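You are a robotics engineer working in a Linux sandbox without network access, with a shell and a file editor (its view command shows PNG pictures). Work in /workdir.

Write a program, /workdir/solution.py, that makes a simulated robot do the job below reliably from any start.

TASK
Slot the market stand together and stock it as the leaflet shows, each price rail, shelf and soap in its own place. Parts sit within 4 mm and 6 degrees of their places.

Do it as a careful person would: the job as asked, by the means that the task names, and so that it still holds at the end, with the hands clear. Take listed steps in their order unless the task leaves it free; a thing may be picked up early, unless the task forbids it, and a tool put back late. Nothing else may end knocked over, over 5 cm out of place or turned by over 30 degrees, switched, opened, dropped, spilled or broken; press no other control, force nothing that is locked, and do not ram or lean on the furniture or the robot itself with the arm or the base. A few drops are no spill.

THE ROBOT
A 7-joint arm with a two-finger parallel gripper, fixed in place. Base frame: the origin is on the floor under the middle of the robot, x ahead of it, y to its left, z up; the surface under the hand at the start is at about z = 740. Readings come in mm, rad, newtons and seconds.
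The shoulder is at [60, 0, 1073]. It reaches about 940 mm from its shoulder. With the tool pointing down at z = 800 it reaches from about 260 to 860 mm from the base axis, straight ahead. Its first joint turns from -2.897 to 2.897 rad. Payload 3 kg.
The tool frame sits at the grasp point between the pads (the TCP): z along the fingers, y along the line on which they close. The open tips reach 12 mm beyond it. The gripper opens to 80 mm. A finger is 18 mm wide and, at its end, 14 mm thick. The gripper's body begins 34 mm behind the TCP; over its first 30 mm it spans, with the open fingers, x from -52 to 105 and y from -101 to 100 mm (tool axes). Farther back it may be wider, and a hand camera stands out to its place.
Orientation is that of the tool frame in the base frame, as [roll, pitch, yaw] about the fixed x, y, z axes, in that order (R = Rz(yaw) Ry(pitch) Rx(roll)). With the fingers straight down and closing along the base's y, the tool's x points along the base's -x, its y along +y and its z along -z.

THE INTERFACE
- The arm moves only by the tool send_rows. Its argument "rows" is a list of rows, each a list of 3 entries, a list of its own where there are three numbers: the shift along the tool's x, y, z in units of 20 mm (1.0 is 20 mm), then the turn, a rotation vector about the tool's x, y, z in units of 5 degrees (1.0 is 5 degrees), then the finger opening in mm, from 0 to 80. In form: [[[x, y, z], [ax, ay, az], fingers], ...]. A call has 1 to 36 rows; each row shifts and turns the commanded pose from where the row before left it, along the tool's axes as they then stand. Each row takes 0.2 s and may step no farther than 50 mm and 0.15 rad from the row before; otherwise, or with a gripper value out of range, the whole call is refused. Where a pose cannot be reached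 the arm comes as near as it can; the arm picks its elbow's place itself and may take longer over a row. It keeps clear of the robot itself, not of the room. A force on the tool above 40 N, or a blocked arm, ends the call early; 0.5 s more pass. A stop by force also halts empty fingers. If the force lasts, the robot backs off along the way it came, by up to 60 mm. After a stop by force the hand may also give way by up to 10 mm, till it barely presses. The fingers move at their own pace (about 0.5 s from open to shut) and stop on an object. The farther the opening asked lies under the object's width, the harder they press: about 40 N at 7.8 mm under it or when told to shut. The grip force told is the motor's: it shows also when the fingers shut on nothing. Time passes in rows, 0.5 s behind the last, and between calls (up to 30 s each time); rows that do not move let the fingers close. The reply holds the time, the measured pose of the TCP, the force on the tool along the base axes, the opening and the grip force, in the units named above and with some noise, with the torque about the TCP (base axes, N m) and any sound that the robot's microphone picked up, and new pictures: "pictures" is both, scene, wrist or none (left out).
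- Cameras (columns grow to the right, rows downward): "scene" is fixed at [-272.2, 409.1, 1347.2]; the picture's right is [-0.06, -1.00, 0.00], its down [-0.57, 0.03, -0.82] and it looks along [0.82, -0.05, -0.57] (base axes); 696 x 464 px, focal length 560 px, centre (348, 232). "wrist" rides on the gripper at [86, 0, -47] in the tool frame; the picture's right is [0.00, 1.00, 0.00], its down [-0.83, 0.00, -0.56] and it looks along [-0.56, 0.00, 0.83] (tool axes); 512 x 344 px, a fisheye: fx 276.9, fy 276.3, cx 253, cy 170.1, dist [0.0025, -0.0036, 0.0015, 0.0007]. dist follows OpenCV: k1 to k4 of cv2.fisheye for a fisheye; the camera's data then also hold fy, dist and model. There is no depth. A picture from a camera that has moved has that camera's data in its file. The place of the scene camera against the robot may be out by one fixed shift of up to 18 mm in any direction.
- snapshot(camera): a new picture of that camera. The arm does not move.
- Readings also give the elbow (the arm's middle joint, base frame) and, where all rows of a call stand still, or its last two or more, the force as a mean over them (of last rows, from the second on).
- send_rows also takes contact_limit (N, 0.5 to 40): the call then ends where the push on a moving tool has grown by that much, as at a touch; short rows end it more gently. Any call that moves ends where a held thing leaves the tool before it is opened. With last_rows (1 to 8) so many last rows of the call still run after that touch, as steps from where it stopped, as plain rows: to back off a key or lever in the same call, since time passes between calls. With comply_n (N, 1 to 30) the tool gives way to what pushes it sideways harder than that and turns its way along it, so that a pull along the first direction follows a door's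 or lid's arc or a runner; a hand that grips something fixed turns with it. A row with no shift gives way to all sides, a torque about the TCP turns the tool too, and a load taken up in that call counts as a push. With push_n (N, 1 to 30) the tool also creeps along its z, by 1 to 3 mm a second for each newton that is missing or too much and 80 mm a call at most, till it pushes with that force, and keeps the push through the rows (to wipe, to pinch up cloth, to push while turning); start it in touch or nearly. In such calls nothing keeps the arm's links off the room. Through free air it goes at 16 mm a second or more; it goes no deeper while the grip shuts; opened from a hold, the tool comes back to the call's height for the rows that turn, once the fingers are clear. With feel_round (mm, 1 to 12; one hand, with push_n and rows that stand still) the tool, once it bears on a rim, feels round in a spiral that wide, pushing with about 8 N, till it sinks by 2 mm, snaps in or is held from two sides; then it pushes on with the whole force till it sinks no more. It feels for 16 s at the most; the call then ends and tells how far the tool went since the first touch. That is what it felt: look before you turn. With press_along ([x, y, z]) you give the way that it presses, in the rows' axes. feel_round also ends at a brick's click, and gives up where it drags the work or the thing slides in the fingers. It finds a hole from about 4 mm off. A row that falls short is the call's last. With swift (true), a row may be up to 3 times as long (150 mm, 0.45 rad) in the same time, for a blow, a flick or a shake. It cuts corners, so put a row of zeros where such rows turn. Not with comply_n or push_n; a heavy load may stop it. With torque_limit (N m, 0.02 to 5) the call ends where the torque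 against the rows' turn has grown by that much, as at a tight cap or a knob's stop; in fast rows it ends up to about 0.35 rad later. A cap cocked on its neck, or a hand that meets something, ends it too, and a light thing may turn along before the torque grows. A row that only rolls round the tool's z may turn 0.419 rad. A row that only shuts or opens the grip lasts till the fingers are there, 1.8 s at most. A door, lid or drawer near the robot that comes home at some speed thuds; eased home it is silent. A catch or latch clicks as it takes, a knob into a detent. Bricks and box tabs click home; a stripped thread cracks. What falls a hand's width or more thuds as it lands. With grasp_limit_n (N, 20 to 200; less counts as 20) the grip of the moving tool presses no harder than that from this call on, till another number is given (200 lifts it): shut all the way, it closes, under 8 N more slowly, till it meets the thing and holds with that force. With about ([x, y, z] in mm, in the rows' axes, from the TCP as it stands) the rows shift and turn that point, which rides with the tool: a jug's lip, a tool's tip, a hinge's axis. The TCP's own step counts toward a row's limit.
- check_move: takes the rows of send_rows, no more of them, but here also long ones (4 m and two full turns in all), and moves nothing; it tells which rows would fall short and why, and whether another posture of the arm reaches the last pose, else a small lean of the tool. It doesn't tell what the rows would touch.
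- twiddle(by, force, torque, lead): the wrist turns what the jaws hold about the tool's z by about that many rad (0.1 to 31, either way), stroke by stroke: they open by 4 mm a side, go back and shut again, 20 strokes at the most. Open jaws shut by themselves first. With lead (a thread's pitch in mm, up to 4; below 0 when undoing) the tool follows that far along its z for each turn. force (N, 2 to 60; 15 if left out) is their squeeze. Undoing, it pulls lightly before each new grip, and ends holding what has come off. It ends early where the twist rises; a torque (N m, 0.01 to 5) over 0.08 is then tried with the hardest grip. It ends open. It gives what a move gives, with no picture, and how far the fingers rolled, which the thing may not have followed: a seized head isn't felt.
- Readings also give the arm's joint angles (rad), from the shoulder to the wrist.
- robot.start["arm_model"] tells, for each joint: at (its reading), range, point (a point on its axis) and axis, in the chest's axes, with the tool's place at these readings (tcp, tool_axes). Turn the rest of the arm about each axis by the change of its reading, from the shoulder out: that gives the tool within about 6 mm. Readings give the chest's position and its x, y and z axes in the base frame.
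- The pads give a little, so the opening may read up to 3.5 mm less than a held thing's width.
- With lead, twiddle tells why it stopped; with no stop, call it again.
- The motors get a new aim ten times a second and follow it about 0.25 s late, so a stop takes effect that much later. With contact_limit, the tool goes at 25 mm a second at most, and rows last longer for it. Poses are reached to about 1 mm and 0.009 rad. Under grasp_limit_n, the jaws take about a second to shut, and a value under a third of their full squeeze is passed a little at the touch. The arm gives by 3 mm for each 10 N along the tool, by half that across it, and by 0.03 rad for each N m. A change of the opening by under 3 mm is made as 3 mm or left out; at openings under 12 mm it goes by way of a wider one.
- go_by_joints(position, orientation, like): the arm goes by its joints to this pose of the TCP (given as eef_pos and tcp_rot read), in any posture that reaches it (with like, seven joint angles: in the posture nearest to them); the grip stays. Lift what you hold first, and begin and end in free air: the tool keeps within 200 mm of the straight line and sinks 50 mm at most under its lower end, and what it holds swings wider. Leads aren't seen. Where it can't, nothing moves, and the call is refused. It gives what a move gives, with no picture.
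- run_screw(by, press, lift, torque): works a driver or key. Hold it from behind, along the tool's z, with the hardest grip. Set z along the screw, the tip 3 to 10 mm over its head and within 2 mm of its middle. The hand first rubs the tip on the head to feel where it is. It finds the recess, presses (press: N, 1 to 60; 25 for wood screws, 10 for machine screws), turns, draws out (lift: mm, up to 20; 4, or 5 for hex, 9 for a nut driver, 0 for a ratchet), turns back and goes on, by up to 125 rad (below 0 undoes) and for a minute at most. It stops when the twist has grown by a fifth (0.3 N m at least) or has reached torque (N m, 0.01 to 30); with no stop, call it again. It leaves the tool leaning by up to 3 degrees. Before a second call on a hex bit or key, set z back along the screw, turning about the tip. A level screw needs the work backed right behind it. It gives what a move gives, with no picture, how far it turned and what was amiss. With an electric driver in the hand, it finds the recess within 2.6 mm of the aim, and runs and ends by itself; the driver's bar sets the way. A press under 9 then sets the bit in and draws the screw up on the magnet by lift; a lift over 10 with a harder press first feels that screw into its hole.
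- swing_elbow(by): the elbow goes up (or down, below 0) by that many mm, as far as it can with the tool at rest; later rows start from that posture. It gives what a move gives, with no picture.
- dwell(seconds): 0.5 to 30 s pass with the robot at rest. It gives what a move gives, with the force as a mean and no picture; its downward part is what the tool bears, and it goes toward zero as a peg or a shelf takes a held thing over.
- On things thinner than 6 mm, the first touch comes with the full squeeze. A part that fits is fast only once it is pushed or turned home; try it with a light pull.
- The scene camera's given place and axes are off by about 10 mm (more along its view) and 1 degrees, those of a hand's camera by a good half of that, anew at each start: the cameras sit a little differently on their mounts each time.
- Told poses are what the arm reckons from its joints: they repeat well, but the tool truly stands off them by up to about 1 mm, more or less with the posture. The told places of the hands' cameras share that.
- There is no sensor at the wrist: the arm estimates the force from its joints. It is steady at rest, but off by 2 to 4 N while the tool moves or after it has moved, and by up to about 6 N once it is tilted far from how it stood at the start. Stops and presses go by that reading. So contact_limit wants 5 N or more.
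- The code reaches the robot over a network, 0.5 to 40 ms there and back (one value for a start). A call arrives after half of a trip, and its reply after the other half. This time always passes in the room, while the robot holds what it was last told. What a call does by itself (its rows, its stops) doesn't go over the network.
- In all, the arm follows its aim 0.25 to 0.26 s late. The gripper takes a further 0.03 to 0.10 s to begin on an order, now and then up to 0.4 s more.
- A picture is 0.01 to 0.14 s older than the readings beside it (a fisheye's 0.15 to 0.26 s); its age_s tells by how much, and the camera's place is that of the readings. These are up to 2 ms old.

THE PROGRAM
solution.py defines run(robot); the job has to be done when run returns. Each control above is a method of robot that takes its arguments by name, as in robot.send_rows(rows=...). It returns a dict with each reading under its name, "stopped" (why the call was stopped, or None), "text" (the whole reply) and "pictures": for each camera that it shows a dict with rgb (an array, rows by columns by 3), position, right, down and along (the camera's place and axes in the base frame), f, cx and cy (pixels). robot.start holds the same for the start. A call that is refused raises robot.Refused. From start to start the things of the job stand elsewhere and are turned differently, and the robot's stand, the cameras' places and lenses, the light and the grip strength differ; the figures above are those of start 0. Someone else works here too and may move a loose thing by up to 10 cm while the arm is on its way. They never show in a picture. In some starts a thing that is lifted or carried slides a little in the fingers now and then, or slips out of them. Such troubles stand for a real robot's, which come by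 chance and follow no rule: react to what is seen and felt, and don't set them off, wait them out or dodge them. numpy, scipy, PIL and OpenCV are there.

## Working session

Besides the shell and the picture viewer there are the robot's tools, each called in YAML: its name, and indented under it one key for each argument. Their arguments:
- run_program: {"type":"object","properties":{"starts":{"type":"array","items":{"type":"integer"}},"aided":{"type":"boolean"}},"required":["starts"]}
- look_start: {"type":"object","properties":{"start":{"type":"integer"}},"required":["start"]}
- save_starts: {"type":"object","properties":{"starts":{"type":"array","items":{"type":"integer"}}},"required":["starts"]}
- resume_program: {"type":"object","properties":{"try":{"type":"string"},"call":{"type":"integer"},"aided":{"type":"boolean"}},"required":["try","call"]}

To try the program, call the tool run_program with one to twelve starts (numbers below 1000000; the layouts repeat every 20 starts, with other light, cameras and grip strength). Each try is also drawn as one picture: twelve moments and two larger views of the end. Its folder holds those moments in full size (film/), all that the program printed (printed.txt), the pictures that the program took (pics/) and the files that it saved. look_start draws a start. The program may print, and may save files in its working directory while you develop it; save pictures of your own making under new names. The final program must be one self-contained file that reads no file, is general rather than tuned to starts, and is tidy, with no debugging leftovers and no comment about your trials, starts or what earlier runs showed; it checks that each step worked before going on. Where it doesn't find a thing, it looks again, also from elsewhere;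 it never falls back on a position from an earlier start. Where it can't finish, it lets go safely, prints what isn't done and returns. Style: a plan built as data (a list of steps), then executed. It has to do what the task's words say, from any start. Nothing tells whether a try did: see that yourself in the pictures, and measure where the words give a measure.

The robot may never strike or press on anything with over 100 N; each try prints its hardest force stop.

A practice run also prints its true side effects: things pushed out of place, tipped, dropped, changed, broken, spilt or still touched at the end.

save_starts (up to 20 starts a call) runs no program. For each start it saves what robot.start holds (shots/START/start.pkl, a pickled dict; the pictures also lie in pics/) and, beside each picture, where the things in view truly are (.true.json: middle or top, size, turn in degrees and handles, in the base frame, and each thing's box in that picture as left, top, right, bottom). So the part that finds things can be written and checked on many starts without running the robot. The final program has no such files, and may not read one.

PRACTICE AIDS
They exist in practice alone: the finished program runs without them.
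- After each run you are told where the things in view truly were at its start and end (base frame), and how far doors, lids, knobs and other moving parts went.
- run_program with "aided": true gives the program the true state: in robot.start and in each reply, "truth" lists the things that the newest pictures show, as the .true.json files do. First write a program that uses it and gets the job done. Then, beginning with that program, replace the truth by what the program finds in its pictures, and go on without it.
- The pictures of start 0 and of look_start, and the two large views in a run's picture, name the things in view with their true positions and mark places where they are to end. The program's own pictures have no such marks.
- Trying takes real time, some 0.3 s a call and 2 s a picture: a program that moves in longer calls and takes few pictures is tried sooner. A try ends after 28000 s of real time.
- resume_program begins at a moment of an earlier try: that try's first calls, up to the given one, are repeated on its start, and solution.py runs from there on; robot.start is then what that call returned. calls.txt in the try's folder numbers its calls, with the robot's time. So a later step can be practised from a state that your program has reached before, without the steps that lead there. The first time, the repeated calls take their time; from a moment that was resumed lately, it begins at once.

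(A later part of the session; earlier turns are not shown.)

```bash
cd /workdir; cat src/a_geometry.py src/b_shapes.py
```

```text
"""Slot the market stand together and stock it as its leaflet shows.

The hand camera is calibrated on the stand's base, every part is found by its colour and
measured by fitting its edges, and a plan of steps (part, seat) is carried out.  Each part
is measured again in the hand just above its seat, felt home, and checked by eye.
Lengths are in mm; a pose is a 4 x 4 matrix; a part's origin is the middle of its underside.
"""
import copy
import itertools
from contextlib import suppress
from dataclasses import dataclass, field
from functools import cache, cached_property

import cv2
import numpy as np
from scipy.ndimage import map_coordinates
from scipy.spatial import ConvexHull, cKDTree
from scipy.spatial.transform import Rotation

# ---------------------------------------------------------------- poses

UP = np.array([0.0, 0.0, 1.0])


def pose(x=0.0, y=0.0, z=0.0, yaw=0.0, pitch=0.0, roll=0.0):
    """A pose from a place and angles in degrees."""
    T = np.eye(4)
    T[:3, :3] = Rotation.from_euler("xyz", [roll, pitch, yaw], degrees=True).as_matrix()
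    T[:3, 3] = x, y, z
    return T


def twist(v):
    """A pose from a shift and a rotation vector; of several rows, one pose each."""
    T = np.zeros((*v.shape[:-1], 4, 4))
    T[..., :3, :3] = cv2.Rodrigues(v[3:])[0] if v.ndim == 1 else Rotation.from_rotvec(v[:, 3:]).as_matrix()
    T[..., :3, 3], T[..., 3, 3] = v[..., :3], 1.0
    return T


def untwist(T):
    return np.r_[T[:3, 3], Rotation.from_matrix(T[:3, :3]).as_rotvec()]


def inv(T):
    out = np.eye(4)
    out[:3, :3] = T[:3, :3].T
    out[:3, 3] = -T[:3, :3].T @ T[:3, 3]
    return out


def apply(T, points):
    return np.asarray(points, float) @ T[:3, :3].T + T[:3, 3]


def apply_each(poses, points):
    return points @ poses[:, :3, :3].transpose(0, 2, 1) + poses[:, None, :3, 3]


def shifted(T, by):
    """T moved along the base axes."""
    out = T.copy()
    out[:3, 3] += by
    return out


def raised(T, dz):
    return shifted(T, dz * UP)


def between(A, B, s):
    """The pose a share s of the way from A to B."""
    return A @ twist(s * untwist(inv(A) @ B))


def yaw_of(T):
    return float(np.degrees(np.arctan2(T[1, 0], T[0, 0])))


def tilt_of(T):
    return float(np.degrees(np.arccos(np.clip(T[2, 2], -1, 1))))


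def upright(T, z):
    return pose(T[0, 3], T[1, 3], z, yaw_of(T))


def turned_like(T, like):
    """T or T turned half round, whichever is nearer to `like`."""
    return T @ pose(yaw=180 * round(wrap(yaw_of(like) - yaw_of(T)) / 180))


def wrap(angle, period=360.0):
    return (angle + period / 2) % period - period / 2


def unit(v):
    return v / (np.linalg.norm(v, axis=-1, keepdims=True) + 1e-12)


def gap(A, B):
    """Distance between two poses' origins."""
    return float(np.linalg.norm(A[:3, 3] - B[:3, 3]))


def turn_between(A, B):
    return float(np.degrees(np.linalg.norm(untwist(inv(A) @ B)[3:])))


# ---------------------------------------------------------------- the parts' shapes

GROOVE_X = 96.0                       # the side panels stand this far from the middle
GROOVE_FLOOR, RACK_FLOOR = 5.0, 4.0
RISERS = (-90.0, -38.0, 14.0)         # where each step of a panel begins ...
TREADS = (51.0, 91.0, 131.0)          # ... and how high it is
POST_Y, POST_TOP, POST_SLOT_Y, POST_SLOT_FLOOR = 66.0, 191.0, 78.0, 171.0
SLOT_AT, TAB_AT, TAB_HEIGHT, CHAMFER = 9.0, 25.0, 8.0, 1.2
RAIL_HEIGHT, SIGN_HEIGHT, SIGN_NOTCH = 34.0, 80.0, 16.0
SHELF_THICK, POCKET_FLOOR = 9.0, 5.0
POCKETS = {"tin": (-60.0, 0.0, 60.0), "soap": (-60.0, 0.0, 60.0), "candle": (-42.0, 42.0)}
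CANDLE_RADIUS, CANDLE_HEIGHT = 20.0, 43.5
PANEL_PITCH = 52.0                    # in their rack
FAR = 30.0                            # clearances count up to this
PLAN_SCALE = 0.342                    # of the leaflet's view from above


@dataclass
class Shape:
    """Boxes that fill a thing, points on its edges and coloured points on its faces.

    An edge row holds the point, the edge's direction, the normals of the two faces that
    meet there and a vector across each of these faces.
    """
    boxes: np.ndarray
    edges: np.ndarray
    paint: list = field(default_factory=list)
    round: bool = False
    colour: str = None                # beside every edge, if there is one such

    def __post_init__(self):
        self.boxes = np.array(self.boxes, float).reshape(-1, 2, 3)
        self.low, self.high = self.boxes[:, 0].min(0), self.boxes[:, 1].max(0)
        self.middle = (self.low + self.high) / 2
        self.radius = float(np.linalg.norm(self.high - self.middle))

    @cached_property
    def skin(self):
        points = np.vstack([box_skin(*box, max(5.0, self.radius / 30)) for box in self.boxes])
        if self.round:
            points[:, :2] = unit(points[:, :2]) * abs(points[:, :2]).max(1, keepdims=True)
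        return points

    def distance(self, points):
        """How near the nearest of the points comes; below zero if it is inside."""
        near = points[(abs(points - self.middle) < self.high - self.middle + FAR).all(1)]
        if self.round:
            near = np.c_[np.linalg.norm(near[:, :2], axis=1), 0 * near[:, 0], near[:, 2]]
        out = np.maximum(self.boxes[:, 0] - near[:, None], near[:, None] - self.boxes[:, 1])
        lengths = np.linalg.norm(np.maximum(out, 0), axis=-1) + np.minimum(out.max(-1), 0)
        return float(lengths.min(initial=FAR))


def lattice(low, high, step):
    axes = [np.linspace(a, b, int(np.ceil((b - a) / step)) + 1) for a, b in zip(low, high)]
    return np.stack(np.meshgrid(*axes, indexing="ij"), -1).reshape(-1, len(axes))


def box_skin(low, high, step=9.0):
    points = lattice(low, high, step)
    return points[((points == low) | (points == high)).any(1)]


def edge(a, b, normals, across, margin=1.5, least=4):
    length = np.linalg.norm(b - a)
    margin = min(margin, length / 2)
    count = 1 if length < 3 else max(least, int(length / 3))
    at = margin + (length - 2 * margin) * (np.arange(count) + 0.5) / count
    along = (b - a) / length
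    return [[a + s * along, along, *normals, *across] for s in at]


def prism(outline, axis, low, high, smooth=False, hole=False, least=4):
    """Edges of an anticlockwise outline drawn out along an axis; of a hole, those round its floor."""
    others = [i for i in range(3) if i != axis]
    up = np.eye(3)[axis]
    corners = np.zeros((len(outline), 3))
    corners[:, others] = outline
    sides = np.roll(corners, -1, 0) - corners
    normals = np.zeros_like(sides)
    normals[:, others] = unit(sides[:, others[::-1]] * [1, -1]) * (-1 if hole else 1)
    depth, rows = (high - low) * up, []
    for i, (a, side, n) in enumerate(zip(corners, sides, normals)):
        if hole:
            rows += edge(a + high * up, a + side + high * up, (up, n), (0 * n, 0 * n))
            rows += edge(a + low * up, a + side + low * up, (n, n), (8 * n, 8 * n))
            continue
        rows += edge(a + high * up, a + side + high * up, (up, n), (-8 * n, -depth))
        rows += edge(a + low * up, a + side + low * up, (-up, n), (-8 * n, depth))
        flat = smooth or n @ normals[i - 1] > 0.9
        across = (0 * side, 0 * side) if flat else (side, -sides[i - 1])
        rows += edge(a + low * up, a + high * up, (n, normals[i - 1]), across, 1.0, least)
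    return np.array(rows)


def chamfered(outline, sizes):
    """The outline with each corner cut off by its size."""
    outline = np.array(outline, float)
    before, after = unit(np.roll(outline, 1, 0) - outline), unit(np.roll(outline, -1, 0) - outline)
    return np.array([point for corner, size, *sides in zip(outline, sizes, before, after)
                     for point in ([corner + size * side for side in sides] if size else [corner])])


def oblong(x, y, width, depth):
    return np.array([[-1, -1], [1, -1], [1, 1], [-1, 1]]) * [width / 2, depth / 2] + [x, y]


def circle(x, radius, count=56):
    angles = 2 * np.pi * np.arange(count) / count
    return np.c_[x + radius * np.cos(angles), radius * np.sin(angles)]


def level(outline, z):
    return np.c_[outline, np.full(len(outline), z)]


def base_shape():
    top = lattice((-116, -94, 20), (116, 94, 20), 22)
    ends = np.vstack([lattice((x, -84, 20), (x, 84, 20), 14) for x in (-GROOVE_X, GROOVE_X)])
    around = box_skin(np.array([-130.0, -108, 0]), np.array([130.0, 108, 40]), 20)
    around = around[(around[:, 2] == 20)] * [1, 1, 0.5]
    paint = [("walnut", top[abs(abs(top[:, 0]) - GROOVE_X) > 8], 1.0), ("dark", ends, 0.3),
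             ("table", around, 0.7)]
    return Shape([(-122, -100, 0), (122, 100, 20)], prism(oblong(0, 0, 244, 200), 2, 0, 20), paint)


def panel_shape():
    top, boxes = [], []
    for y, z in zip(RISERS, TREADS):
        slot, tab, floor = y + SLOT_AT, y + TAB_AT, z - RAIL_HEIGHT / 2
        top += [(y, z), (slot - 3.3, z), (slot - 3.3, floor), (slot + 3.3, floor), (slot + 3.3, z),
                (tab - 8, z), (tab - 8, z + TAB_HEIGHT), (tab + 8, z + TAB_HEIGHT), (tab + 8, z),
                (y + 52, z)]
    floor = POST_SLOT_FLOOR
    top += [(POST_Y, POST_TOP), (74.7, POST_TOP), (74.7, floor), (81.3, floor), (81.3, POST_TOP),
            (90, POST_TOP)]
    for (y0, z0), (y1, _) in zip(top, top[1:]):
        if y1 > y0:
            boxes.append([(-3, y0, 0), (3, y1, z0)])
    inside = np.vstack([lattice((0, a[1] + 2, b[2] - 3), (0, b[1] - 2, b[2] - 3), 8) for a, b in boxes]
                       + [lattice((0, y, 26), (0, y, z), 16)
                          for y, z in ((-87, 45), (-35, 85), (17, 125), (69, 185), (87, 185))])
    beside = np.vstack([lattice((0, y + 8, z + 22), (0, y + 40, z + 22), 10)
                        for y, z in zip(RISERS, TREADS)] + [lattice((0, 98, 30), (0, 98, 190), 16)])
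    leads = CHAMFER * np.array([0, 1, 0, 0, 1, 0, 1, 1, 0, 0] * 3 + [0, 1, 0, 0, 1, 0, 0, 0])
    edges = prism(chamfered([*top, (90, 0), (-90, 0)], leads)[::-1], 0, -3, 3)
    return Shape(boxes, edges, [("birch", inside, 1.0), ("birch", beside, -0.3)], colour="birch")


def plate_shape(colour, height, notch, arch=0.0):
    """A price rail or the sign: a plate along x with two notches in its lower edge."""
    foot = [(-112, 0)]
    for x in (-GROOVE_X, GROOVE_X):
        foot += [(x - 3.3, 0), (x - 3.3, notch), (x + 3.3, notch), (x + 3.3, 0)]
    xs = 112 * np.cos(np.linspace(0, np.pi, 13 if arch else 2))
    zs = height - arch * (1 - np.sqrt(1 - (xs / 112) ** 2))
    boxes = [[(x1, -3, 0), (x0, 3, min(z0, z1))] for x0, x1, z0, z1 in zip(xs, xs[1:], zs, zs[1:])]
    edges = prism(np.array(foot + [(112, 0)] + list(zip(xs, zs))), 1, -3, 3, least=12)
    brow = height - arch - 2
    inside = lattice((-109, 0, brow), (109, 0, brow), 6)
    if arch:
        inside = np.vstack([inside, lattice((-50, 0, height - 5), (50, 0, height - 5), 10)])
    beyond = np.array([(s * x, 0, brow) for s in (-1, 1) for x in (116, 120, 124)])
    return Shape(boxes, edges, [(colour, inside, 1.0), (colour, beyond, -0.2)], colour=colour)


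def shelf_shape(ware):
    pockets = [oblong(x, 0, 41.6, 21.8) if ware == "soap" else circle(x, 18.7 if ware == "tin" else 20.6)
               for x in POCKETS[ware]]
    edges = [prism(oblong(0, 0, 230, 50), 2, 0, SHELF_THICK)]
    edges += [prism(p, 2, POCKET_FLOOR, SHELF_THICK, hole=True) for p in pockets]
    top = lattice((-111, -22, SHELF_THICK), (111, 22, SHELF_THICK), 7.5)
    inward = np.max([[cv2.pointPolygonTest(p.astype(np.float32), (x, y), True) for x, y, _ in top]
                     for p in pockets], 0)
    paint = [("walnut", top[inward < -2], 0.6), ("birch", top[inward > 3] - 2 * UP, 0.6),
             ("birch", top[inward < -2], -0.6)]
    half = pockets[0][:, 1].max()
    xs = [-115, *(f(p[:, 0]) for p in pockets for f in (min, max)), 115]
    boxes = [[(-115, -25, 0), (115, 25, POCKET_FLOOR)]]
    boxes += [[(-115, y0, 0), (115, y1, SHELF_THICK)] for y0, y1 in ((-25, -half), (half, 25))]
    boxes += [[(x0, -25, 0), (x1, 25, SHELF_THICK)] for x0, x1 in zip(xs[::2], xs[1::2])]
    return Shape(boxes, np.vstack(edges), paint)


def soap_shape(colour):
    inside = lattice((-18, -8, 4), (18, 8, 45), 12)
    beside = level(circle(0, 1, 16) * [29, 17], 46)
    return Shape([(-20, -10, 0), (20, 10, 46)], prism(oblong(0, 0, 40, 20), 2, 0, 46),
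                 [(colour, inside, 1.2), (colour, beside, -0.3)], colour=colour)


def candle_shape():
    edges = prism(circle(0, CANDLE_RADIUS), 2, 2.5, CANDLE_HEIGHT, smooth=True)
    inside = np.vstack([level(circle(0, r, 12), z) for r, z in ((18, 5), (18, 24), (18, 43), (8, 43))])
    return Shape([(-20, -20, 0), (20, 20, CANDLE_HEIGHT)], edges[edges[:, 2, 2] > -0.5],
                 [("lilac", inside, 1.2), ("lilac", level(circle(0, 26, 16), 43), -0.3)], True, "lilac")


def tin_shape():
    """Its metal mirrors what stands round it, so only the lid's label gives an edge."""
    edges = prism(circle(0, 15.7), 2, 0, 22, smooth=True)
    edges = edges[edges[:, 2, 2] > 0.5]
    edges[:, 3], edges[:, 4:] = UP, 6 * edges[:, 3:4]
    inside = np.vstack([level(circle(0, r, 14), 22) for r in (14, 11, 6)])
    return Shape([(-18, -18, 0), (18, 18, 22)], edges,
                 [("label", inside, 1.2), ("label", level(circle(0, 23, 16), 22), -1.0)], True, "label")


def leaflet_shape():
    """The board, about the middle of its view from above, which lies in the x-y plane."""
    rim = oblong(0, 0, 244 * PLAN_SCALE, 200 * PLAN_SCALE)
    ring = np.vstack([np.linspace(a, b, 8) for a, b in zip(rim, np.roll(rim, 1, 0))])
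    edges = prism(rim, 2, -1, 0)
    edges = edges[edges[:, 2, 2] > 0.5]
    edges[:, 3], edges[:, 4:] = UP, 6 * edges[:, 3:4]
    dots = PLAN_SCALE * np.array([(x, y + TAB_AT, 0) for x in (-54, -48, 48, 54) for y in RISERS])
    paint = [("ink", level(0.9 * ring, 0), 0.4), ("paper", level(1.14 * ring, 0), 0.4), ("ware", dots, 0.4)]
    return Shape([(-315, -50, -8), (113, 300, -0.5)], edges, paint)


def block(width, depth, height):
    return Shape([(-width / 2, -depth / 2, 0), (width / 2, depth / 2, height)],
                 prism(oblong(0, 0, width, depth), 2, 0, height))


def edges_at(edges, T):
    return edges @ T[:3, :3].T + np.outer(np.eye(6)[0], T[:3, 3])


def joined(pieces):
    """One shape from pairs of a shape and its pose, all square to each other."""
    boxes, edges, paint = [], [], []
    for shape, T in pieces:
        boxes.append(np.sort(apply(T, shape.boxes), axis=1))
        edges.append(edges_at(shape.edges, T))
        paint += [(colour, apply(T, points), weight / len(pieces)) for colour, points, weight in shape.paint]
    return Shape(np.vstack(boxes), np.vstack(edges), paint)


def panel_pair_shape():
    """Both panels, as they stand in their rack."""
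    shape = joined([(panel_shape(), pose(x, 0, RACK_FLOOR)) for x in (-PANEL_PITCH / 2, PANEL_PITCH / 2)])
    rack = [lattice((x, -94, 20), (x, 94, 20), 16) for x in (-38, 38)] + [lattice((-16, -94, 20), (16, -60, 20), 12)]
    shape.paint.append(("grey", np.vstack(rack), 0.6))
    return shape


SOAPS = ("green", "pink", "blue")
RAIL_COLOUR = {"tin": "yellow", "soap": "teal", "candle": "purple"}
SHAPES = {
    "base": base_shape(),
    "panel": panel_shape(),
    "sign": plate_shape("rose", SIGN_HEIGHT, SIGN_NOTCH, arch=20.0),
    "candle": candle_shape(),
    "tin": tin_shape(),
    "leaflet": leaflet_shape(),
    "panel pair": panel_pair_shape(),
    **{f"{ware} rail": plate_shape(colour, RAIL_HEIGHT, RAIL_HEIGHT / 2) for ware, colour in RAIL_COLOUR.items()},
    **{f"{ware} shelf": shelf_shape(ware) for ware in POCKETS},
    **{f"{colour} soap": soap_shape(colour) for colour in SOAPS},
}


@cache
def hand_shape(opening):
    """The gripper in the tool frame: body, cameras, wrist and fingers."""
    boxes = [[(-22, -101, -60), (22, 101, -34)], [(-32, -103, -125), (32, 103, -60)],
             [(-55, -48, -125), (-22, 48, -52)], [(68, -17, -75), (106, 17, -33)],
             [(32, -10, -125), (90, 10, -75)], [(-65, -65, -300), (65, 65, -125)]]
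    for side in (-1, 1):
        for inner, outer, half, z0, z1 in ((0, 14, 9, -8, 12), (5, 20, 10, -15, -8), (8, 27, 11, -34, -15)):
            y0, y1 = sorted((side * (opening / 2 + inner), side * (opening / 2 + outer)))
            boxes.append([(-half, y0, z0), (half, y1, z1)])
    return Shape(boxes, np.zeros((0, 6, 3)))


@dataclass(eq=False)
class Thing:
    kind: str
    shape: Shape
    T: np.ndarray
    seat: np.ndarray = None       # its pose in the base's frame, once it has been put there

    @property
    def family(self):
        return self.kind.split()[-1]

    @property
    def middle(self):
        return apply(self.T, self.shape.middle)


def clearance(shape, T, things):
    """The room between a shape at T and the things."""
    middle, back = apply(T, shape.middle), inv(T)
    points = [apply(back @ thing.T, thing.shape.skin) for thing in things
              if np.linalg.norm(thing.middle - middle) < thing.shape.radius + shape.radius + FAR]
    return shape.distance(np.vstack(points)) if points else FAR
```

```bash
cd /workdir; cat src/c_camera.py src/d_search.py
```

```text
# ---------------------------------------------------------------- pictures and edge fitting


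class View:
    """One picture.  `mount` is shared by a camera's pictures and holds its calibration."""

    def __init__(self, picture, mount=None, tool=None, opening=80.0):
        self.rgb = np.asarray(picture["rgb"])
        self.smooth = cv2.GaussianBlur(self.rgb.astype(np.float32), (0, 0), 0.7)
        u, _, vt = np.linalg.svd(np.array([picture["right"], picture["down"], picture["along"]]).T)
        self.told = np.eye(4)
        self.told[:3, :3], self.told[:3, 3] = u @ vt, picture["position"]
        self.focal = np.array([picture["f"], picture.get("fy", picture["f"])])
        self.centre = np.array([picture["cx"], picture["cy"]])
        self.dist = picture["dist"] if picture.get("model") == "fisheye" else None
        self.mount = np.zeros(6) if mount is None else mount
        self.tool, self.opening = tool, opening
        self.classes = self.free = None

    @property
    def T(self):
        return self.told @ twist(self.mount)

    def from_tool(self):
        """The same picture with the tool's frame for the base frame."""
        view = copy.copy(self)
        view.told, view.tool = inv(self.tool) @ self.told, np.eye(4)
        return view

    def project(self, points):
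        local = apply(inv(self.T), points)
        if self.dist is None:
            return local[..., :2] / np.maximum(local[..., 2:], 1e-3) * self.focal + self.centre
        r = np.hypot(local[..., 0], local[..., 1]) + 1e-9
        angle = np.arctan2(r, local[..., 2])
        bent = angle * np.polyval([*self.dist[::-1], 1.0], angle ** 2)
        return local[..., :2] * (bent / r)[..., None] * self.focal + self.centre

    def rays(self, pixels):
        flat = (np.asarray(pixels, float) - self.centre) / self.focal
        if self.dist is not None:
            bent = np.linalg.norm(flat, axis=-1, keepdims=True) + 1e-9
            angle = bent / np.polyval([*self.dist[::-1], 1.0], bent ** 2)
            flat = flat / bent * np.tan(angle)
        return unit(np.concatenate([flat, np.ones_like(flat[..., :1])], -1)) @ self.T[:3, :3].T

    def on_level(self, pixels, z):
        """Where the pixels' rays meet the height z; far away where they don't."""
        rays, eye = self.rays(pixels), self.T[:3, 3]
        return eye + rays * ((z - eye[2]) / np.minimum(rays[..., 2:], -1e-3))

    def inside(self, pixels, margin=3):
        size = np.array(self.rgb.shape[1::-1])
        return ((pixels >= margin) & (pixels <= size - 1 - margin)).all(-1)

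    def across(self, edges, T):
        """The pixels of the edge points of a thing at T, and the unit vectors across the edges there."""
        points = apply(T, edges[:, 0])
        pixels = self.project(points)
        tangent = unit(self.project(points + 0.2 * edges[:, 1] @ T[:3, :3].T) - pixels)
        return pixels, tangent[:, ::-1] * [1, -1]

    def colours(self, pixels):
        return np.stack([map_coordinates(self.smooth[..., c], [pixels[..., 1], pixels[..., 0]],
                                         order=1, mode="nearest") for c in range(3)], -1)

    def beside(self, colour, pixels, normal):
        """1 where the colour lies on either side of the pixels, much less where it doesn't."""
        if colour is None:
            return 1.0
        sides = [map_coordinates(self.classes[colour], np.moveaxis(side[..., ::-1], -1, 0), order=1)
                 for side in (pixels + 1.5 * normal, pixels - 1.5 * normal)]
        return np.clip(0.15 + 2 * np.maximum(*sides), 0, 1)

    def hidden(self, points, shape, T, grow):
        """Which points lie behind a shape whose boxes are grown by `grow`."""
        eye, local = apply(inv(T), self.T[:3, 3]), apply(inv(T), points)
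        low, high = shape.boxes[:, 0] - grow, shape.boxes[:, 1] + grow
        apart = ((eye < low) | (eye > high)).any(1)
        rate = 1 / (local - eye + 1e-9)[:, None]
        t0, t1 = (low[apart] - eye) * rate, (high[apart] - eye) * rate
        enter, leave = np.minimum(t0, t1).max(-1), np.maximum(t0, t1).min(-1)
        return ((enter < leave) & (enter < 1) & (leave > 0)).any(1)

    def hand_mask(self, grow):
        """True in the pixels of the hand camera that the gripper may cover."""
        mask = np.zeros(self.rgb.shape[:2], np.uint8)
        if self.dist is not None:
            hand = hand_shape(round(self.opening))
            for low, high in hand.boxes[np.abs(hand.boxes[:, :, 0]).max(1) < 25]:
                pixels = self.project(apply(self.tool, box_skin(low - grow, high + grow)))
                corners = cv2.convexHull(pixels.astype(np.int32))
                if high[1] - low[1] < 100:
                    cv2.fillConvexPoly(mask, corners, 1)
            rim = apply(self.tool, lattice((22 + grow, -110, -34 + grow), (22 + grow, 110, -34 + grow), 10))
            rim = np.vstack([self.project(rim), [(900, 900), (-400, 900)]])
            cv2.fillPoly(mask, [rim.astype(np.int32)], 1)
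        return mask > 0


def visible_edges(view, shape, T, others=(), slack=1.0):
    """The edge rows that show clearly in a view, and how near each one's neighbour edge is."""
    edges = shape.edges
    world = edges_at(edges, T)
    points = world[:, 0]
    sight = unit(view.T[:3, 3] - points)
    facing = np.einsum("nk,njk->nj", sight, world[:, 2:4]) > 0
    pixels, normal = view.across(edges, T)
    widths = np.abs(np.einsum("njk,nk->nj", view.project(points[:, None] + world[:, 4:]) - pixels[:, None], normal))
    room = np.where(facing.all(1), widths.min(1), 99.0)
    keep = facing.any(1) & (room > 3.0) & view.inside(pixels, 5) & (abs((sight * world[:, 1]).sum(1)) < 0.97)
    index = np.flatnonzero(keep)
    column, row = np.round(pixels[index]).astype(int).T
    index = index[~view.hand_mask(slack)[row, column]]
    if not shape.round:
        index = index[~view.hidden(points[index], shape, T, -0.25)]
    for other in others:
        index = index[~view.hidden(points[index], other.shape, other.T, slack)]
    return edges[index], room[index]


def match_edges(view, edges, room, T, reach, colour=None):
    """Look across each edge for the picture's nearest clear step, best one beside the thing's colour."""
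    pixels, normal = view.across(edges, T)
    offsets = np.arange(-reach - 1, reach + 1.01, 0.5)
    lines = pixels[:, None] + offsets[None, :, None] * normal[:, None]
    profile = view.colours(lines)
    step = np.linalg.norm(profile[:, 2:] - profile[:, :-2], axis=-1)
    left, middle, right = step[:, :-2], step[:, 1:-1], step[:, 2:]
    offsets = offsets[2:-2]
    peaks = (middle >= left) & (middle > right) & (abs(offsets) < np.maximum(room[:, None] * 0.6, 2))
    peaks = peaks * view.beside(colour, lines[:, 2:-2], normal[:, None])
    merit = peaks * np.sqrt(middle) * np.exp(-0.5 * (offsets / (0.8 * reach)) ** 2)
    best = np.arange(len(edges)), merit.argmax(1)
    left, middle, right = left[best], middle[best], right[best]
    offset = offsets[best[1]] + 0.25 * (left - right) / np.minimum(left - 2 * middle + right, -1e-6)
    floor = 2.0 + 0.015 * profile.mean((1, 2))
    weight = np.clip(middle / floor - 1, 0, 3) / 3 * peaks[best]
    return pixels + np.clip(offset, -reach, reach)[:, None] * normal, normal, weight


def solve(residuals, x, sigma, weight, scale):
    """A few robust Gauss-Newton steps on x, which is drawn toward zero by the prior sigma."""
    steps = np.minimum(sigma, np.tile([0.1] * 3 + [1e-3] * 3, len(x) // 6))
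    r = residuals(x)
    J = np.stack([(residuals(x + h * e) - r) / h for h, e in zip(steps, np.eye(len(x)))], 1)
    dx = np.zeros(len(x))
    for spread in (2 * scale, scale, scale, scale, scale):
        w = weight / (1 + ((r + J @ dx) / spread) ** 2) ** 2 / max(1.0, scale) ** 2
        information = J.T @ (J * w[:, None]) + np.diag(1 / sigma ** 2)
        dx = -np.linalg.solve(information, J.T @ (w * r) + x / sigma ** 2)
    return x + dx, r + J @ dx, np.linalg.inv(information)


@dataclass
class Fit:
    T: np.ndarray
    share: float          # of the edge points expected in view, those that were found
    count: int
    merit: float          # for comparing fits: the clear edge points found, less those missed
    spread: np.ndarray    # standard deviations of the pose, in the thing's frame

    @property
    def good(self):
        return self.share > 0.55 and self.count > 25


def spread_of(x, y, z, roll, pitch, yaw):
    return np.r_[x, y, z, np.radians([roll, pitch, yaw])]


def fit_edges(views, shape, T, sigma, others=(), reaches=(6, 4, 3, 2, 2), about=None, slack=1.0):
    """Refine the pose T, whose errors about the point `about` are as large as sigma."""
    pivot = pose(*(shape.middle * [1, 1, 0] if about is None else about))
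    x, found = np.zeros(6), Fit(T, 0.0, 0, -np.inf, sigma)

    def placed(x):
        return T @ pivot @ twist(x) @ inv(pivot)

    for turn, reach in enumerate(reaches):
        if turn < 3:
            shown = [visible_edges(v, shape, placed(x), others, slack) for v in views]
        matches = [(v, e[:, 0], *match_edges(v, e, room, placed(x), reach, shape.colour))
                   for v, (e, room) in zip(views, shown) if len(e)]
        if not matches:
            break
        weight = np.concatenate([m[-1] for m in matches])

        def residuals(x):
            return np.concatenate([((v.project(apply(placed(x), p)) - seen) * n).sum(1)
                                   for v, p, seen, n, _ in matches])

        x, r, covariance = solve(residuals, x, sigma, weight, reach / 2)
        hits = (abs(r) < 1.0) & (weight > 0)
        merit = np.sum(np.where(hits, np.minimum(2 * weight, 1) - r ** 2 / 2, -1)) - np.sum((x / sigma) ** 2) / 4
        found = Fit(placed(x), float(hits.mean()), int(hits.sum()), merit, np.sqrt(np.diag(covariance)))
    return found


def edge_strength(view, shape, T, others, poses):
    """For each of the poses near T, the sum of the picture's steps in colour across the edges."""
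    edges = visible_edges(view, shape, T, others)[0]
    edges = edges[::1 + len(edges) // 160]
    normal = view.across(edges, T)[1]
    pixels = view.project(apply_each(poses, edges[:, 0]))
    step = np.linalg.norm(view.colours(pixels + 2 * normal) - view.colours(pixels - 2 * normal), axis=-1)
    return np.where(view.inside(pixels), np.tanh(step / 12) * view.beside(shape.colour, pixels, normal), 0.4).sum(-1)


def fit_widely(views, shape, T, sigma, span, others=(), about=None):
    """Like fit_edges, where the pose T may also be out by as much as `span`."""
    pivot = pose(*(shape.middle * [1, 1, 0] if about is None else about))
    best, random = fit_edges(views, shape, T, sigma, others, about=about), np.random.default_rng(0)
    for _ in range(3 * span.any()):
        steps = random.uniform(-1, 1, (2000, 6)) * (random.random((2000, 6)) < 0.6) * (span > 0)
        start = best.T if best.share > 0.4 else T
        poses = start @ pivot @ twist(steps * span) @ inv(pivot)
        scores = sum(edge_strength(view, shape, start, others, poses) for view in views)
        fits, tried = [], np.zeros(6)
        for _ in range(4):
            scores[abs(steps - tried).max(1) < 0.2] = -1
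            tried = steps[scores.argmax()]
            fits.append(fit_edges(views, shape, poses[scores.argmax()], sigma, others, about=about))
        better = max(fits, key=lambda fit: fit.merit)
        if better.merit > best.merit + 4:
            best = better
        elif best.good:
            break
    return best


def align(view, things, middle):
    """Correct a camera's mount so that its picture agrees with the things round `middle`."""
    edges = [edges_at(visible_edges(view, thing.shape, thing.T, [t for t in things if t is not thing])[0], thing.T)
             for thing in things if thing.shape.paint]
    everything = Shape(np.zeros((2, 3)), np.vstack(edges))
    fit = fit_widely([view], everything, np.eye(4), spread_of(15, 15, 15, 1, 1, 1), spread_of(50, 50, 0, 0, 0, 2),
                     about=middle)
    if fit.good:
        view.mount[:] = untwist(inv(view.told) @ inv(fit.T) @ view.T)


def calibrate(views, base_in_view, table, table_spread):
    """The camera's mount and the base's pose, from the base as each view alone shows it."""
    shape, mount, T = SHAPES["base"], views[0].mount, base_in_view[0]
    T = upright(T, table)
    sigma = np.r_[spread_of(12, 12, 12, 1.5, 1.5, 1.5), spread_of(60, 60, table_spread, 0.05, 0.05, 5)]
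    x = np.r_[mount, np.zeros(6)]
    for reach in (3, 2, 2):
        matches = []
        for view, seen_at in zip(views, base_in_view):
            edges, room = visible_edges(view, shape, seen_at, slack=12.0)
            matches.append((view, edges[:, 0], *match_edges(view, edges, room, seen_at, reach)))

        def residuals(x):
            mount[:] = x[:6]
            return np.concatenate([((v.project(apply(T @ twist(x[6:]), p)) - seen) * n).sum(1)
                                   for v, p, seen, n, _ in matches])

        weight = np.concatenate([m[-1] for m in matches])
        for scale in (30, 8, 2, 1) if reach == 3 else (1,):
            x = solve(residuals, x, sigma, weight, scale)[0]
        r = residuals(x)
        base_in_view = [T @ twist(x[6:])] * len(views)
    return base_in_view[0], float(np.mean((abs(r) < 1.0) & (weight > 0)))


# ---------------------------------------------------------------- finding things by their colours

# Log of red / green, log of blue / green and log brightness, each against the table's; their spreads.
COLOURS = {
    "table": ((0.00, 0.00, -0.15), (0.05, 0.04, 0.35)),
    "walnut": ((0.50, -0.40, -0.60), (0.05, 0.06, 0.22)),
    "dark": ((0.55, -0.50, -1.60), (0.20, 0.20, 0.30)),
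    "birch": ((0.40, -0.46, -0.20), (0.04, 0.05, 0.27)),
    "grey": ((0.25, -0.18, -0.60), (0.05, 0.05, 0.30)),
    "paper": ((0.22, -0.21, 0.30), (0.05, 0.05, 0.25)),
    "yellow": ((0.38, -1.20, -0.08), (0.07, 0.25, 0.30)),
    "teal": ((-0.50, -0.15, -0.45), (0.13, 0.05, 0.30)),
    "purple": ((0.52, 0.41, -0.35), (0.07, 0.06, 0.25)),
    "rose": ((0.40, -0.15, 0.00), (0.05, 0.04, 0.28)),
    "lilac": ((0.41, 0.16, 0.05), (0.05, 0.05, 0.30)),
    "green": ((-0.30, -0.58, -0.55), (0.14, 0.14, 0.35)),
    "pink": ((0.65, 0.07, -0.05), (0.08, 0.05, 0.30)),
    "blue": ((-0.32, 0.27, -0.40), (0.10, 0.05, 0.35)),
}


def tints(rgb):
    logs = np.log(rgb + 6.0)
    return np.stack([logs[..., 0] - logs[..., 1], logs[..., 2] - logs[..., 1], logs.mean(-1)], -1)


def bluish(rgb):
    tint = tints(rgb)
    return (tint[..., 1] - tint[..., 0] > 0.09) & (tint[..., 0] < -0.03)


def table_tint(views):
    pixels = np.vstack([view.smooth.reshape(-1, 3) for view in views])
    return np.median(tints(pixels[bluish(pixels)]), 0) if bluish(pixels).any() else np.zeros(3)


def classify(view, table):
    """Give the view, for each colour, a picture of how surely each pixel has it."""
    tint = (tints(view.smooth) - table).astype(np.float32)
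    like = {name: np.exp(-0.5 * (((tint - np.float32(mean)) / np.float32(spread)) ** 2).sum(-1))
            for name, (mean, spread) in COLOURS.items()}
    total = sum(like.values()) + 0.004
    classes = {name: value / total for name, value in like.items()}
    glare = (view.smooth[..., 0] > 235) & (view.smooth[..., 1] > 205)
    classes["label"] = np.maximum(classes["yellow"], 0.7 * glare)
    classes["paper"] = np.maximum(classes["paper"], glare)
    classes["ink"] = classes["walnut"] + classes["dark"]
    classes["ware"] = sum(classes[name] for name in ("yellow", "lilac", *SOAPS))
    view.classes, view.free = classes, ~view.hand_mask(2.0)


def sample(view, colour, points):
    """How surely the points have the colour in a view, and which of them it shows."""
    pixels = view.project(points)
    shown = view.inside(pixels, 0)
    column, row = np.moveaxis(np.round(pixels * shown[..., None]).astype(int), -1, 0)
    shown &= view.free[row, column]
    return view.classes[colour][row, column] * shown, shown


def likeness(views, shape, poses):
    """For each pose, how well the views bear out the shape's colours; about 1 at best."""
    score = np.zeros(len(poses))
    for colour, points, weight in shape.paint:
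        points = points[::1 + len(points) // 90]
        world = apply_each(poses, points)
        hits, shown = np.sum([np.sum(sample(view, colour, world), -1) for view in views], 0)
        score += weight * hits / (shown + 0.15 * len(points))
    return score


def turned_to(rest, spots):
    """Poses for rows of x, y and yaw, of a thing whose height and tilt are those of `rest`."""
    poses = np.tile(np.eye(4), (len(spots), 1, 1))
    poses[:, :3, :3] = Rotation.from_euler("z", spots[:, 2:], degrees=True).as_matrix()
    poses[:, :2, 3] = spots[:, :2]
    return poses @ rest


def score_map(views, shape, rest, low, high, cell=4.0):
    """The best rough score of a thing at rest at each spot of a box, and the x, y and yaw that give it."""
    pad = int(max(np.linalg.norm(points, axis=1).max() for _, points, _ in shape.paint) / cell) + 2
    xs, ys = (np.arange(a - pad * cell, b + (pad + 1) * cell, cell) for a, b in zip(low, high))
    grid = np.stack(np.meshgrid(xs, ys, indexing="ij"), -1)
    width, depth = len(xs) - 2 * pad, len(ys) - 2 * pad
    layers, probes = {}, []
    for colour, points, weight in shape.paint:
        points = apply(rest, points[::1 + len(points) // 70])
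        for x, y, z in points:
            key = colour, round(z / 5) * 5
            if key not in layers:
                flat = level(grid.reshape(-1, 2), z)
                hits, shown = np.sum([sample(view, colour, flat) for view in views], 0)
                layers[key] = (hits / (shown + 0.15)).astype(np.float32).reshape(grid.shape[:2])
            probes.append((layers[key], np.float32(weight / len(points)), complex(x, y) / cell))
    best, best_yaw = np.full((width, depth), -9.0), np.zeros((width, depth))
    for yaw in [0.0] if shape.round else np.arange(-180, 180, 450 / min(shape.radius, 120)):
        total, turn = np.zeros((width, depth), np.float32), np.exp(1j * np.radians(yaw))
        for layer, weight, point in probes:
            i, j = pad + round((turn * point).real), pad + round((turn * point).imag)
            total += weight * layer[i:i + width, j:j + depth]
        best_yaw[total > best] = yaw
        best = np.maximum(best, total)
    spots = np.dstack([grid[pad:-pad, pad:-pad], best_yaw])
    return best.ravel(), spots.reshape(-1, 3)


def search(views, shape, rest, low, high, allowed, keep=6):
    """The likeliest poses of a thing at rest, best first; `allowed` picks among rows of x, y."""
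    scores, spots = score_map(views, shape, rest, low, high)
    chosen = allowed(spots[:, :2]) & (scores > 0.1)
    spots, found = spots[chosen][np.argsort(-scores[chosen])], []
    random = np.random.default_rng(0)
    while len(spots) and len(found) < keep:
        best = spots[0]
        spots = spots[np.linalg.norm((spots - best)[:, :2], axis=1) > 25]
        for spread in (4, 3, 2, 1):
            steps = random.normal(size=(60, 3)) * [spread, spread, spread * 50 / shape.radius * (not shape.round)]
            near = best + np.vstack([np.zeros(3), steps * random.integers(0, 2, steps.shape)])
            scores = likeness(views, shape, turned_to(rest, near))
            best = near[scores.argmax()]
        found.append((float(scores.max()), turned_to(rest, best[None])[0]))
    return sorted(found, key=lambda entry: -entry[0])
```

```bash
cd /workdir; cat src/e_arm.py src/f_bench.py
```

```text
# ---------------------------------------------------------------- the arm

SHOULDER = np.array([60.0, 0.0, 1073.0])
DOWN = pose(pitch=180)
CAMERA_AT, CAMERA_DIP = np.array([86.0, 0.0, -47.0]), 55.8
FINGER_TIP = 12.0


def hand_pose(point, heading, lean=0.0):
    """The tool at a point, its camera facing along `heading`, its body leaning to the camera's side."""
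    return pose(*point, yaw=heading, pitch=-lean) @ DOWN


def bearing_of(point):
    return float(np.degrees(np.arctan2(point[1] - SHOULDER[1], point[0] - SHOULDER[0])))


def toward_robot(T, step=90):
    """A thing's pose, turned by steps until its y axis points most nearly away from the robot."""
    return T @ pose(yaw=step * np.round(wrap(bearing_of(T[:3, 3]) - 90 - yaw_of(T)) / step))


def reach_margin(T):
    """How far a tool pose lies within the arm's reach and its wrist's turn, in mm or degrees."""
    x, y, z = apply(inv(T), SHOULDER) + [0, 0, 207]
    stretch = np.hypot(np.hypot(x, y) - 88, z)
    spin = wrap(np.degrees(np.arctan2(y, x)) - 45)
    return float(min(715 - stretch, stretch - 235, 158 - abs(spin)))


def to_polar(T):
    """Radius, bearing and height, the heading against the bearing, pitch and roll."""
    roll, pitch, yaw = Rotation.from_matrix((T @ DOWN)[:3, :3]).as_euler("xyz", degrees=True)
    bearing = bearing_of(T[:3, 3])
    radius = np.linalg.norm((T[:3, 3] - SHOULDER)[:2])
    return np.array([radius, bearing, T[2, 3], wrap(yaw - bearing - 45) + 45, pitch, roll])


def from_polar(radius, bearing, z, spin, pitch, roll):
    return pose(*SHOULDER[:2], 0, bearing) @ pose(radius, 0, z, spin, pitch, roll) @ DOWN


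def within_reach(polar):
    """The same polar pose, drawn in or pushed out until the arm reaches it."""
    polar = polar.copy()
    while reach_margin(from_polar(*polar)) < 3 and abs(polar[0] - 550) > 10:
        polar[0] += 8 * np.sign(550 - polar[0])
    return polar


def sweep(a, b, step):
    """Tool poses from one polar pose to another, round the robot."""
    change = abs(b - a)
    length = np.linalg.norm([change[0], np.radians(change[1]) * max(a[0], b[0]), change[2]])
    turn = np.linalg.norm([abs(b[1] + b[3] - a[1] - a[3]), change[4], change[5]])
    count = int(max(length / step, turn / (step / 5))) + 1
    return [from_polar(*within_reach(polar)) for polar in np.linspace(a, b, count + 1)[1:-1]] + [from_polar(*b)]


def nearest_reached(T):
    return from_polar(*within_reach(to_polar(T)))


class Trouble(Exception):
    """Something didn't go as planned."""


class Arm:
    def __init__(self, robot):
        self.robot, self.reading, self.opening = robot, robot.start, 80.0
        self.least_opening = -np.inf      # below this the fingers have lost what they held

    @property
    def tool(self):
        return pose(*self.reading["eef_pos"], *np.degrees(self.reading["tcp_rot"])[::-1])

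    @property
    def empty(self):
        return self.reading["opening"] < self.least_opening

    def follow(self, poses, pause=0, **limits):
        """Pass through the poses, one row each; False if something stopped the arm."""
        poses = [self.tool, *poses]
        steps = [untwist(inv(a) @ b) for a, b in zip(poses, poses[1:])] + [np.zeros(6)] * pause
        rows = [[(s[:3] / 20).tolist(), (np.degrees(s[3:]) / 5).tolist(), float(self.opening)] for s in steps]
        for first in range(0, len(rows), 36):
            try:
                self.reading = self.robot.send_rows(rows=rows[first:first + 36], pictures="none", **limits)
            except self.robot.Refused as refusal:
                raise Trouble(f"a move was refused: {refusal}") from refusal
            if self.empty:
                raise Trouble("it has slipped out of the fingers")
            if self.reading["stopped"]:
                return False
        return True

    def line(self, goal, step=25.0, pause=1, **limits):
        start = self.tool
        count = int(max(gap(start, goal) / step, turn_between(start, goal) / 6)) + 1
        return self.follow([between(start, goal, (i + 1) / count) for i in range(count)], pause, **limits)

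    def settle(self, goal):
        """Go to a pose nearby and take up what the joints leave over."""
        for _ in range(4):
            if gap(self.tool, goal) < 0.25 and turn_between(self.tool, goal) < 0.1 or not self.line(goal):
                break

    def feel(self, goal, step=2.0, force=8.0):
        """Go slowly until something is touched; True if nothing was."""
        return self.line(goal, step, 0, contact_limit=force)

    def feel_round(self):
        """Press down gently and circle until what is held sinks in."""
        self.follow([], 3, push_n=12, feel_round=4, press_along=(-UP @ self.tool[:3, :3]).tolist())

    def rise(self, height, step=12.0):
        return self.line(nearest_reached(raised(self.tool, height)), step)

    def grip(self, opening, force=200.0):
        """Move the fingers; gives the opening that they reach."""
        self.opening, self.least_opening = opening, -np.inf
        self.follow([], 1, grasp_limit_n=force)
        self.follow([], 3)
        return self.reading["opening"]


# ---------------------------------------------------------------- the table and what stands on it

TABLE = 740.0
REST_HEIGHT = {"panel": RACK_FLOOR, "rail": RACK_FLOOR, "sign": RACK_FLOOR, "shelf": 14.0, "leaflet": 45.0}
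LEAST_SCORE = {"base": 1.4, "shelf": 0.7, "rail": 0.55, "sign": 0.55}
KIT = ["panel pair", "sign", *(f"{ware} rail" for ware in POCKETS), "candle shelf", "soap shelf", "tin shelf",
       *(f"{colour} soap" for colour in SOAPS), *["candle"] * 2, *["tin"] * 3]
RESTING = spread_of(4, 4, 0.3, 0.1, 0.1, 4)
ASTRAY = spread_of(14, 14, 0, 0, 0, 4)
GOODS_TOP = 46.0


class Bench:
    """What is known of the table, and the looks and moves that rest on that."""

    def __init__(self, robot):
        self.robot, self.arm = robot, Arm(robot)
        self.mount, self.scene_mount, self.table = np.zeros(6), np.zeros(6), TABLE
        self.tint = self.outline = self.base = None
        self.things, self.missing = [], list(KIT)
        self.held = self.hold = self.grasp = None     # the thing in the hand, its pose in the tool frame, the grip

    def besides(self, *these):
        return [thing for thing in self.things if thing not in these and thing is not self.held]

    def on_table(self, spots, margin=-25.0):
        return (spots @ self.outline.equations[:, :2].T + self.outline.equations[:, 2]).max(-1) < -margin

    def room(self, shape, T, *but, floor=0.0):
        """The room between a shape at T and the table or anything on it."""
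        middles, halves = shape.boxes.mean(1), np.diff(shape.boxes, axis=1)[:, 0] / 2
        lowest = (apply(T, middles)[:, 2] - halves @ abs(T[2, :3])).min()
        return min(lowest - self.table - floor, clearance(shape, T, self.besides(*but)))

    def hand_room(self, tool, floor=0.0):
        room = self.room(hand_shape(round(self.arm.reading["opening"])), tool, floor=floor)
        return min(room, self.room(self.held.shape, tool @ self.hold, floor=floor)) if self.held else room

    def travel(self, goal):
        """Go to a tool pose by the lowest way that keeps clear of everything, also of moved goods."""
        a, b = to_polar(self.arm.tool), to_polar(goal)
        first, last = ((min(18.0, self.hand_room(T)) - 1, 0.0) for T in (self.arm.tool, goal))
        cruise = 20.0, GOODS_TOP
        ways = [([a, b], [min(first, last) if gap(self.arm.tool, goal) < 90 else cruise])]
        for rise, inward in itertools.product((0, 30, 60, 100, 150, 220), (0, 70)):
            tops = [within_reach(np.r_[end[0] - inward, end[1], max(a[2], b[2]) + rise, end[3:]]) for end in (a, b)]
            ways.append(([a, *tops, b], [first, cruise, last]))
        best = -np.inf
        for corners, needs in ways:
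            legs = [sweep(p, q, 30.0) for p, q in zip(corners, corners[1:])]
            spare = min(self.hand_room(T, floor) - need for leg, (need, floor) in zip(legs, needs) for T in leg)
            if spare > best:
                best, path = spare, [T for leg in legs for T in leg + leg[-1:]]
            if spare >= 0:
                break
        if not self.arm.follow(path):
            raise Trouble(f"the arm was {self.arm.reading['stopped']}")

    def scene(self, shot=None):
        view = View(shot or self.robot.snapshot(camera="scene")["pictures"]["scene"], self.scene_mount, self.arm.tool)
        classify(view, table_tint([view]))
        return view

    def picture(self):
        self.arm.follow([], 2)
        shot = self.robot.snapshot(camera="wrist")["pictures"]["wrist"]
        view = View(shot, self.mount, self.arm.tool, self.arm.reading["opening"])
        if self.tint is not None:
            classify(view, self.tint)
        return view

    def look_at(self, point, turn=0.0, dip=65.0, distance=280.0):
        """Take a picture of a point, from the robot's side or `turn` degrees round from it."""
        for flatter, farther, share in sorted(itertools.product((0, 10, -10, 20), (0, 50, 110), (1, 0.5, 0)),
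                                              key=lambda c: abs(c[0]) * 4 + c[1] - 150 * c[2]):
            heading = bearing_of(point) + turn * share
            T = hand_pose((0, 0, 0), heading, CAMERA_DIP - dip + flatter)
            eye = apply(pose(*point, heading, dip - flatter), (-distance - farther, 0, 0))
            T = shifted(T, eye - apply(T, CAMERA_AT))
            if reach_margin(T) > 0 and self.hand_room(T) > 20:
                self.travel(T)
                break
        return self.picture()

    def look_down(self, radius, bearing):
        """A picture from high above the table."""
        self.travel(from_polar(*within_reach(np.array([radius, bearing, TABLE + 350, 0, 14, 0]))))
        return self.picture()

    def rest(self, kind):
        family = kind.split()[-1]
        return pose(z=self.table + REST_HEIGHT.get(family, 0.0), roll=60.0 if family == "leaflet" else 0.0)

    def candidates(self, kind, views, lost=None, margin=-25.0):
        corners = self.outline.points[self.outline.vertices]
        rest, low, high = self.rest(kind), corners.min(0) + margin, corners.max(0) - margin
        if lost:
            rest, low, high = pose(z=lost.T[2, 3]), lost.T[:2, 3] - 135, lost.T[:2, 3] + 135
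        found = search(views, SHAPES[kind], rest, low, high, lambda spots: self.on_table(spots, margin))
        return [(score, T) for score, T in found if score > LEAST_SCORE.get(kind.split()[-1], 0.4)]

    def spot(self, kind, views, lost=None):
        """The pose of a thing that is none of the known ones, or that of a lost thing; else None."""
        shape, others, best = SHAPES[kind], self.besides(lost), (0.0, None)
        solid = [t for t in others if t.family != "rack" or kind.split()[-1] not in REST_HEIGHT]
        for score, T in self.candidates(kind, views, lost):
            fit = fit_widely(views, shape, T, RESTING, ASTRAY * (shape.radius > 50), others)
            if fit.share > 0.7 and fit.good and clearance(shape, fit.T, solid) > -2.5 and score + fit.share > best[0]:
                best = score + fit.share, fit.T
        return best[1]

    def survey(self):
        """Look the table over, calibrate the hand camera and find everything."""
        scene = self.scene(self.robot.start["pictures"]["scene"])
        spots = scene.on_level(np.argwhere(bluish(scene.smooth))[:, ::-1], TABLE) - SHOULDER
        spots = spots[np.linalg.norm(spots[:, :2], axis=1) < 850]
        bearing = np.mean(np.percentile(np.degrees(np.arctan2(spots[:, 1], spots[:, 0])), (1, 99))) if len(spots) else 0
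        self.arm.line(raised(self.arm.tool, TABLE + 350 - self.arm.tool[2, 3]))
        views = []
        for turns in ((30, 0, -30), (-60, 60), (90, -90)):
            views += [self.look_down(540, bearing + turn) for turn in turns]
            self.learn_table(views)
            found = self.candidates("base", views)
            if found:
                break
        else:
            raise Trouble("the base is nowhere to be seen")
        views = self.calibrate_on(found[0][1], views)
        self.learn_table(views)
        self.find_kit(views)
        align(scene, self.things, self.base.middle)
        return views

    def learn_table(self, views):
        self.tint, spots = table_tint(views), []
        for view in views:
            classify(view, self.tint)
            bare = cv2.erode((view.classes["table"] > 0.8).astype(np.uint8), np.ones((5, 5)))
            spots.append(view.on_level(np.argwhere(bare)[::5, ::-1], self.table)[:, :2])
        spots = np.vstack(spots)
        spots = spots[np.linalg.norm(spots - SHOULDER[:2], axis=1) < 1150]
        if len(spots) < 100:
            raise Trouble("the table is nowhere to be seen")
        self.outline = ConvexHull(spots)

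    def calibrate_on(self, T, views):
        """Calibrate the camera on the base, whose height is felt with the fingertips."""
        shape, top = SHAPES["base"], apply(T, (0, 0, 20))
        views = views + [self.look_at(top, *how, 300) for how in ((-75, 66), (0, 50), (85, 66), (0, 72))]
        self.arm.grip(0)
        self.travel(hand_pose(top + 45 * UP, bearing_of(top)))
        if self.arm.feel(raised(self.arm.tool, -70), 1.5, 6.0):
            raise Trouble("the base isn't where it was seen")
        self.table = self.arm.tool[2, 3] - FINGER_TIP - 20
        self.arm.line(raised(self.arm.tool, 40))
        self.arm.grip(80)
        for slack, reaches in ((1.0, (16, 12, 8, 4, 2, 2)), (0.4, (8, 4, 3, 2, 2)), (0.1, (4, 3, 2, 2))):
            fits = [fit_edges([view], shape, T, slack * spread_of(15, 15, 15, 2, 2, 3), (), reaches, slack=12.0)
                    for view in views]
            clear = [(view, fit.T) for view, fit in zip(views, fits) if fit.share > 0.8 and fit.count > 100]
            if len(clear) < 2:
                raise Trouble("the base doesn't show clearly")
            T = calibrate(*zip(*clear), self.table, 0.2)[0]
        self.base = Thing("base", shape, T, np.eye(4))
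        self.things.append(self.base)
        return views

    def find_kit(self, views):
        """Find the missing parts in the views, or else from elsewhere."""
        bearing = bearing_of(self.base.middle)
        for radius, turn in [(None, 0), *itertools.product((400, 720), (35, 5, -25))]:
            views = views if radius is None else [self.look_down(radius, bearing + turn)]
            for kind in list(self.missing) if views else []:
                T = self.spot(kind, views)
                if T is not None:
                    self.missing.remove(kind)
                    self.add(kind, T)
            if not self.missing:
                break

    def add(self, kind, T):
        """Note a thing and the rack that it rests in."""
        flat = upright(T, self.table)
        if kind == "panel pair":
            self.things += [Thing("panel", SHAPES["panel"], T @ pose(x, 0, RACK_FLOOR))
                            for x in (-PANEL_PITCH / 2, PANEL_PITCH / 2)]
            self.things.append(Thing("rack", block(90, 200, 20), flat))
            return
        thing = Thing(kind, SHAPES[kind], T)
        self.things.append(thing)
        if thing.family in ("rail", "sign"):
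            thing.T = toward_robot(T, 180)
            self.things.append(Thing("rack", block(240, 30, 12), flat))
        if thing.family == "shelf":
            self.things.append(Thing("rack", block(124, 80, 13), flat))

    def read_leaflet(self, views):
        """The wares from the lowest tier up, and the soaps from left to right."""
        shape, bearing = SHAPES["leaflet"], bearing_of(self.base.middle)
        leaflet = Thing("leaflet", shape, None)
        for turn in (0, 15, -15, 30, -30):
            readings = []
            for _, T in self.candidates("leaflet", views, margin=-80.0):
                fit = fit_edges(views, shape, T, spread_of(8, 4, 6, 1, 3, 3))
                readings.append((*read_plan(views, fit.T), fit.T))
            quality, wares, soaps, T = max(readings, key=lambda reading: reading[0], default=(0,) * 4)
            if quality > 0.4:
                leaflet.T = T
                self.things = [*self.besides(leaflet), leaflet]
            if quality > 0.6:
                return wares, soaps
            ahead = apply(pose(*SHOULDER[:2], self.table + 45, bearing + turn), (880, 0, 0))
            views = [self.look_at(T[:3, 3] if quality > 0.4 else ahead, turn, 48, 280 if quality > 0.4 else 400)]
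        raise Trouble("the leaflet can't be read")


def read_plan(views, T):
    """The order of the tiers and of the soaps that best fits the leaflet's view from above."""
    @cache
    def shown(colour, x, tier):
        dot = apply(T, level(oblong(x, RISERS[tier] + TAB_AT, 12, 3) * PLAN_SCALE, 0))
        hits, count = np.sum([np.sum(sample(view, colour, dot), -1) for view in views], 0)
        return hits / max(count, 1)

    def quality(wares, soaps):
        dots = {"tin": ["yellow"] * 3, "candle": ["lilac"] * 2, "soap": soaps}
        return min(np.mean([shown(colour, x, tier) for colour, x in zip(dots[ware], POCKETS[ware])])
                   for tier, ware in enumerate(wares))

    return max((quality(wares, soaps), wares, soaps)
               for wares in itertools.permutations(POCKETS) for soaps in itertools.permutations(SOAPS))
```

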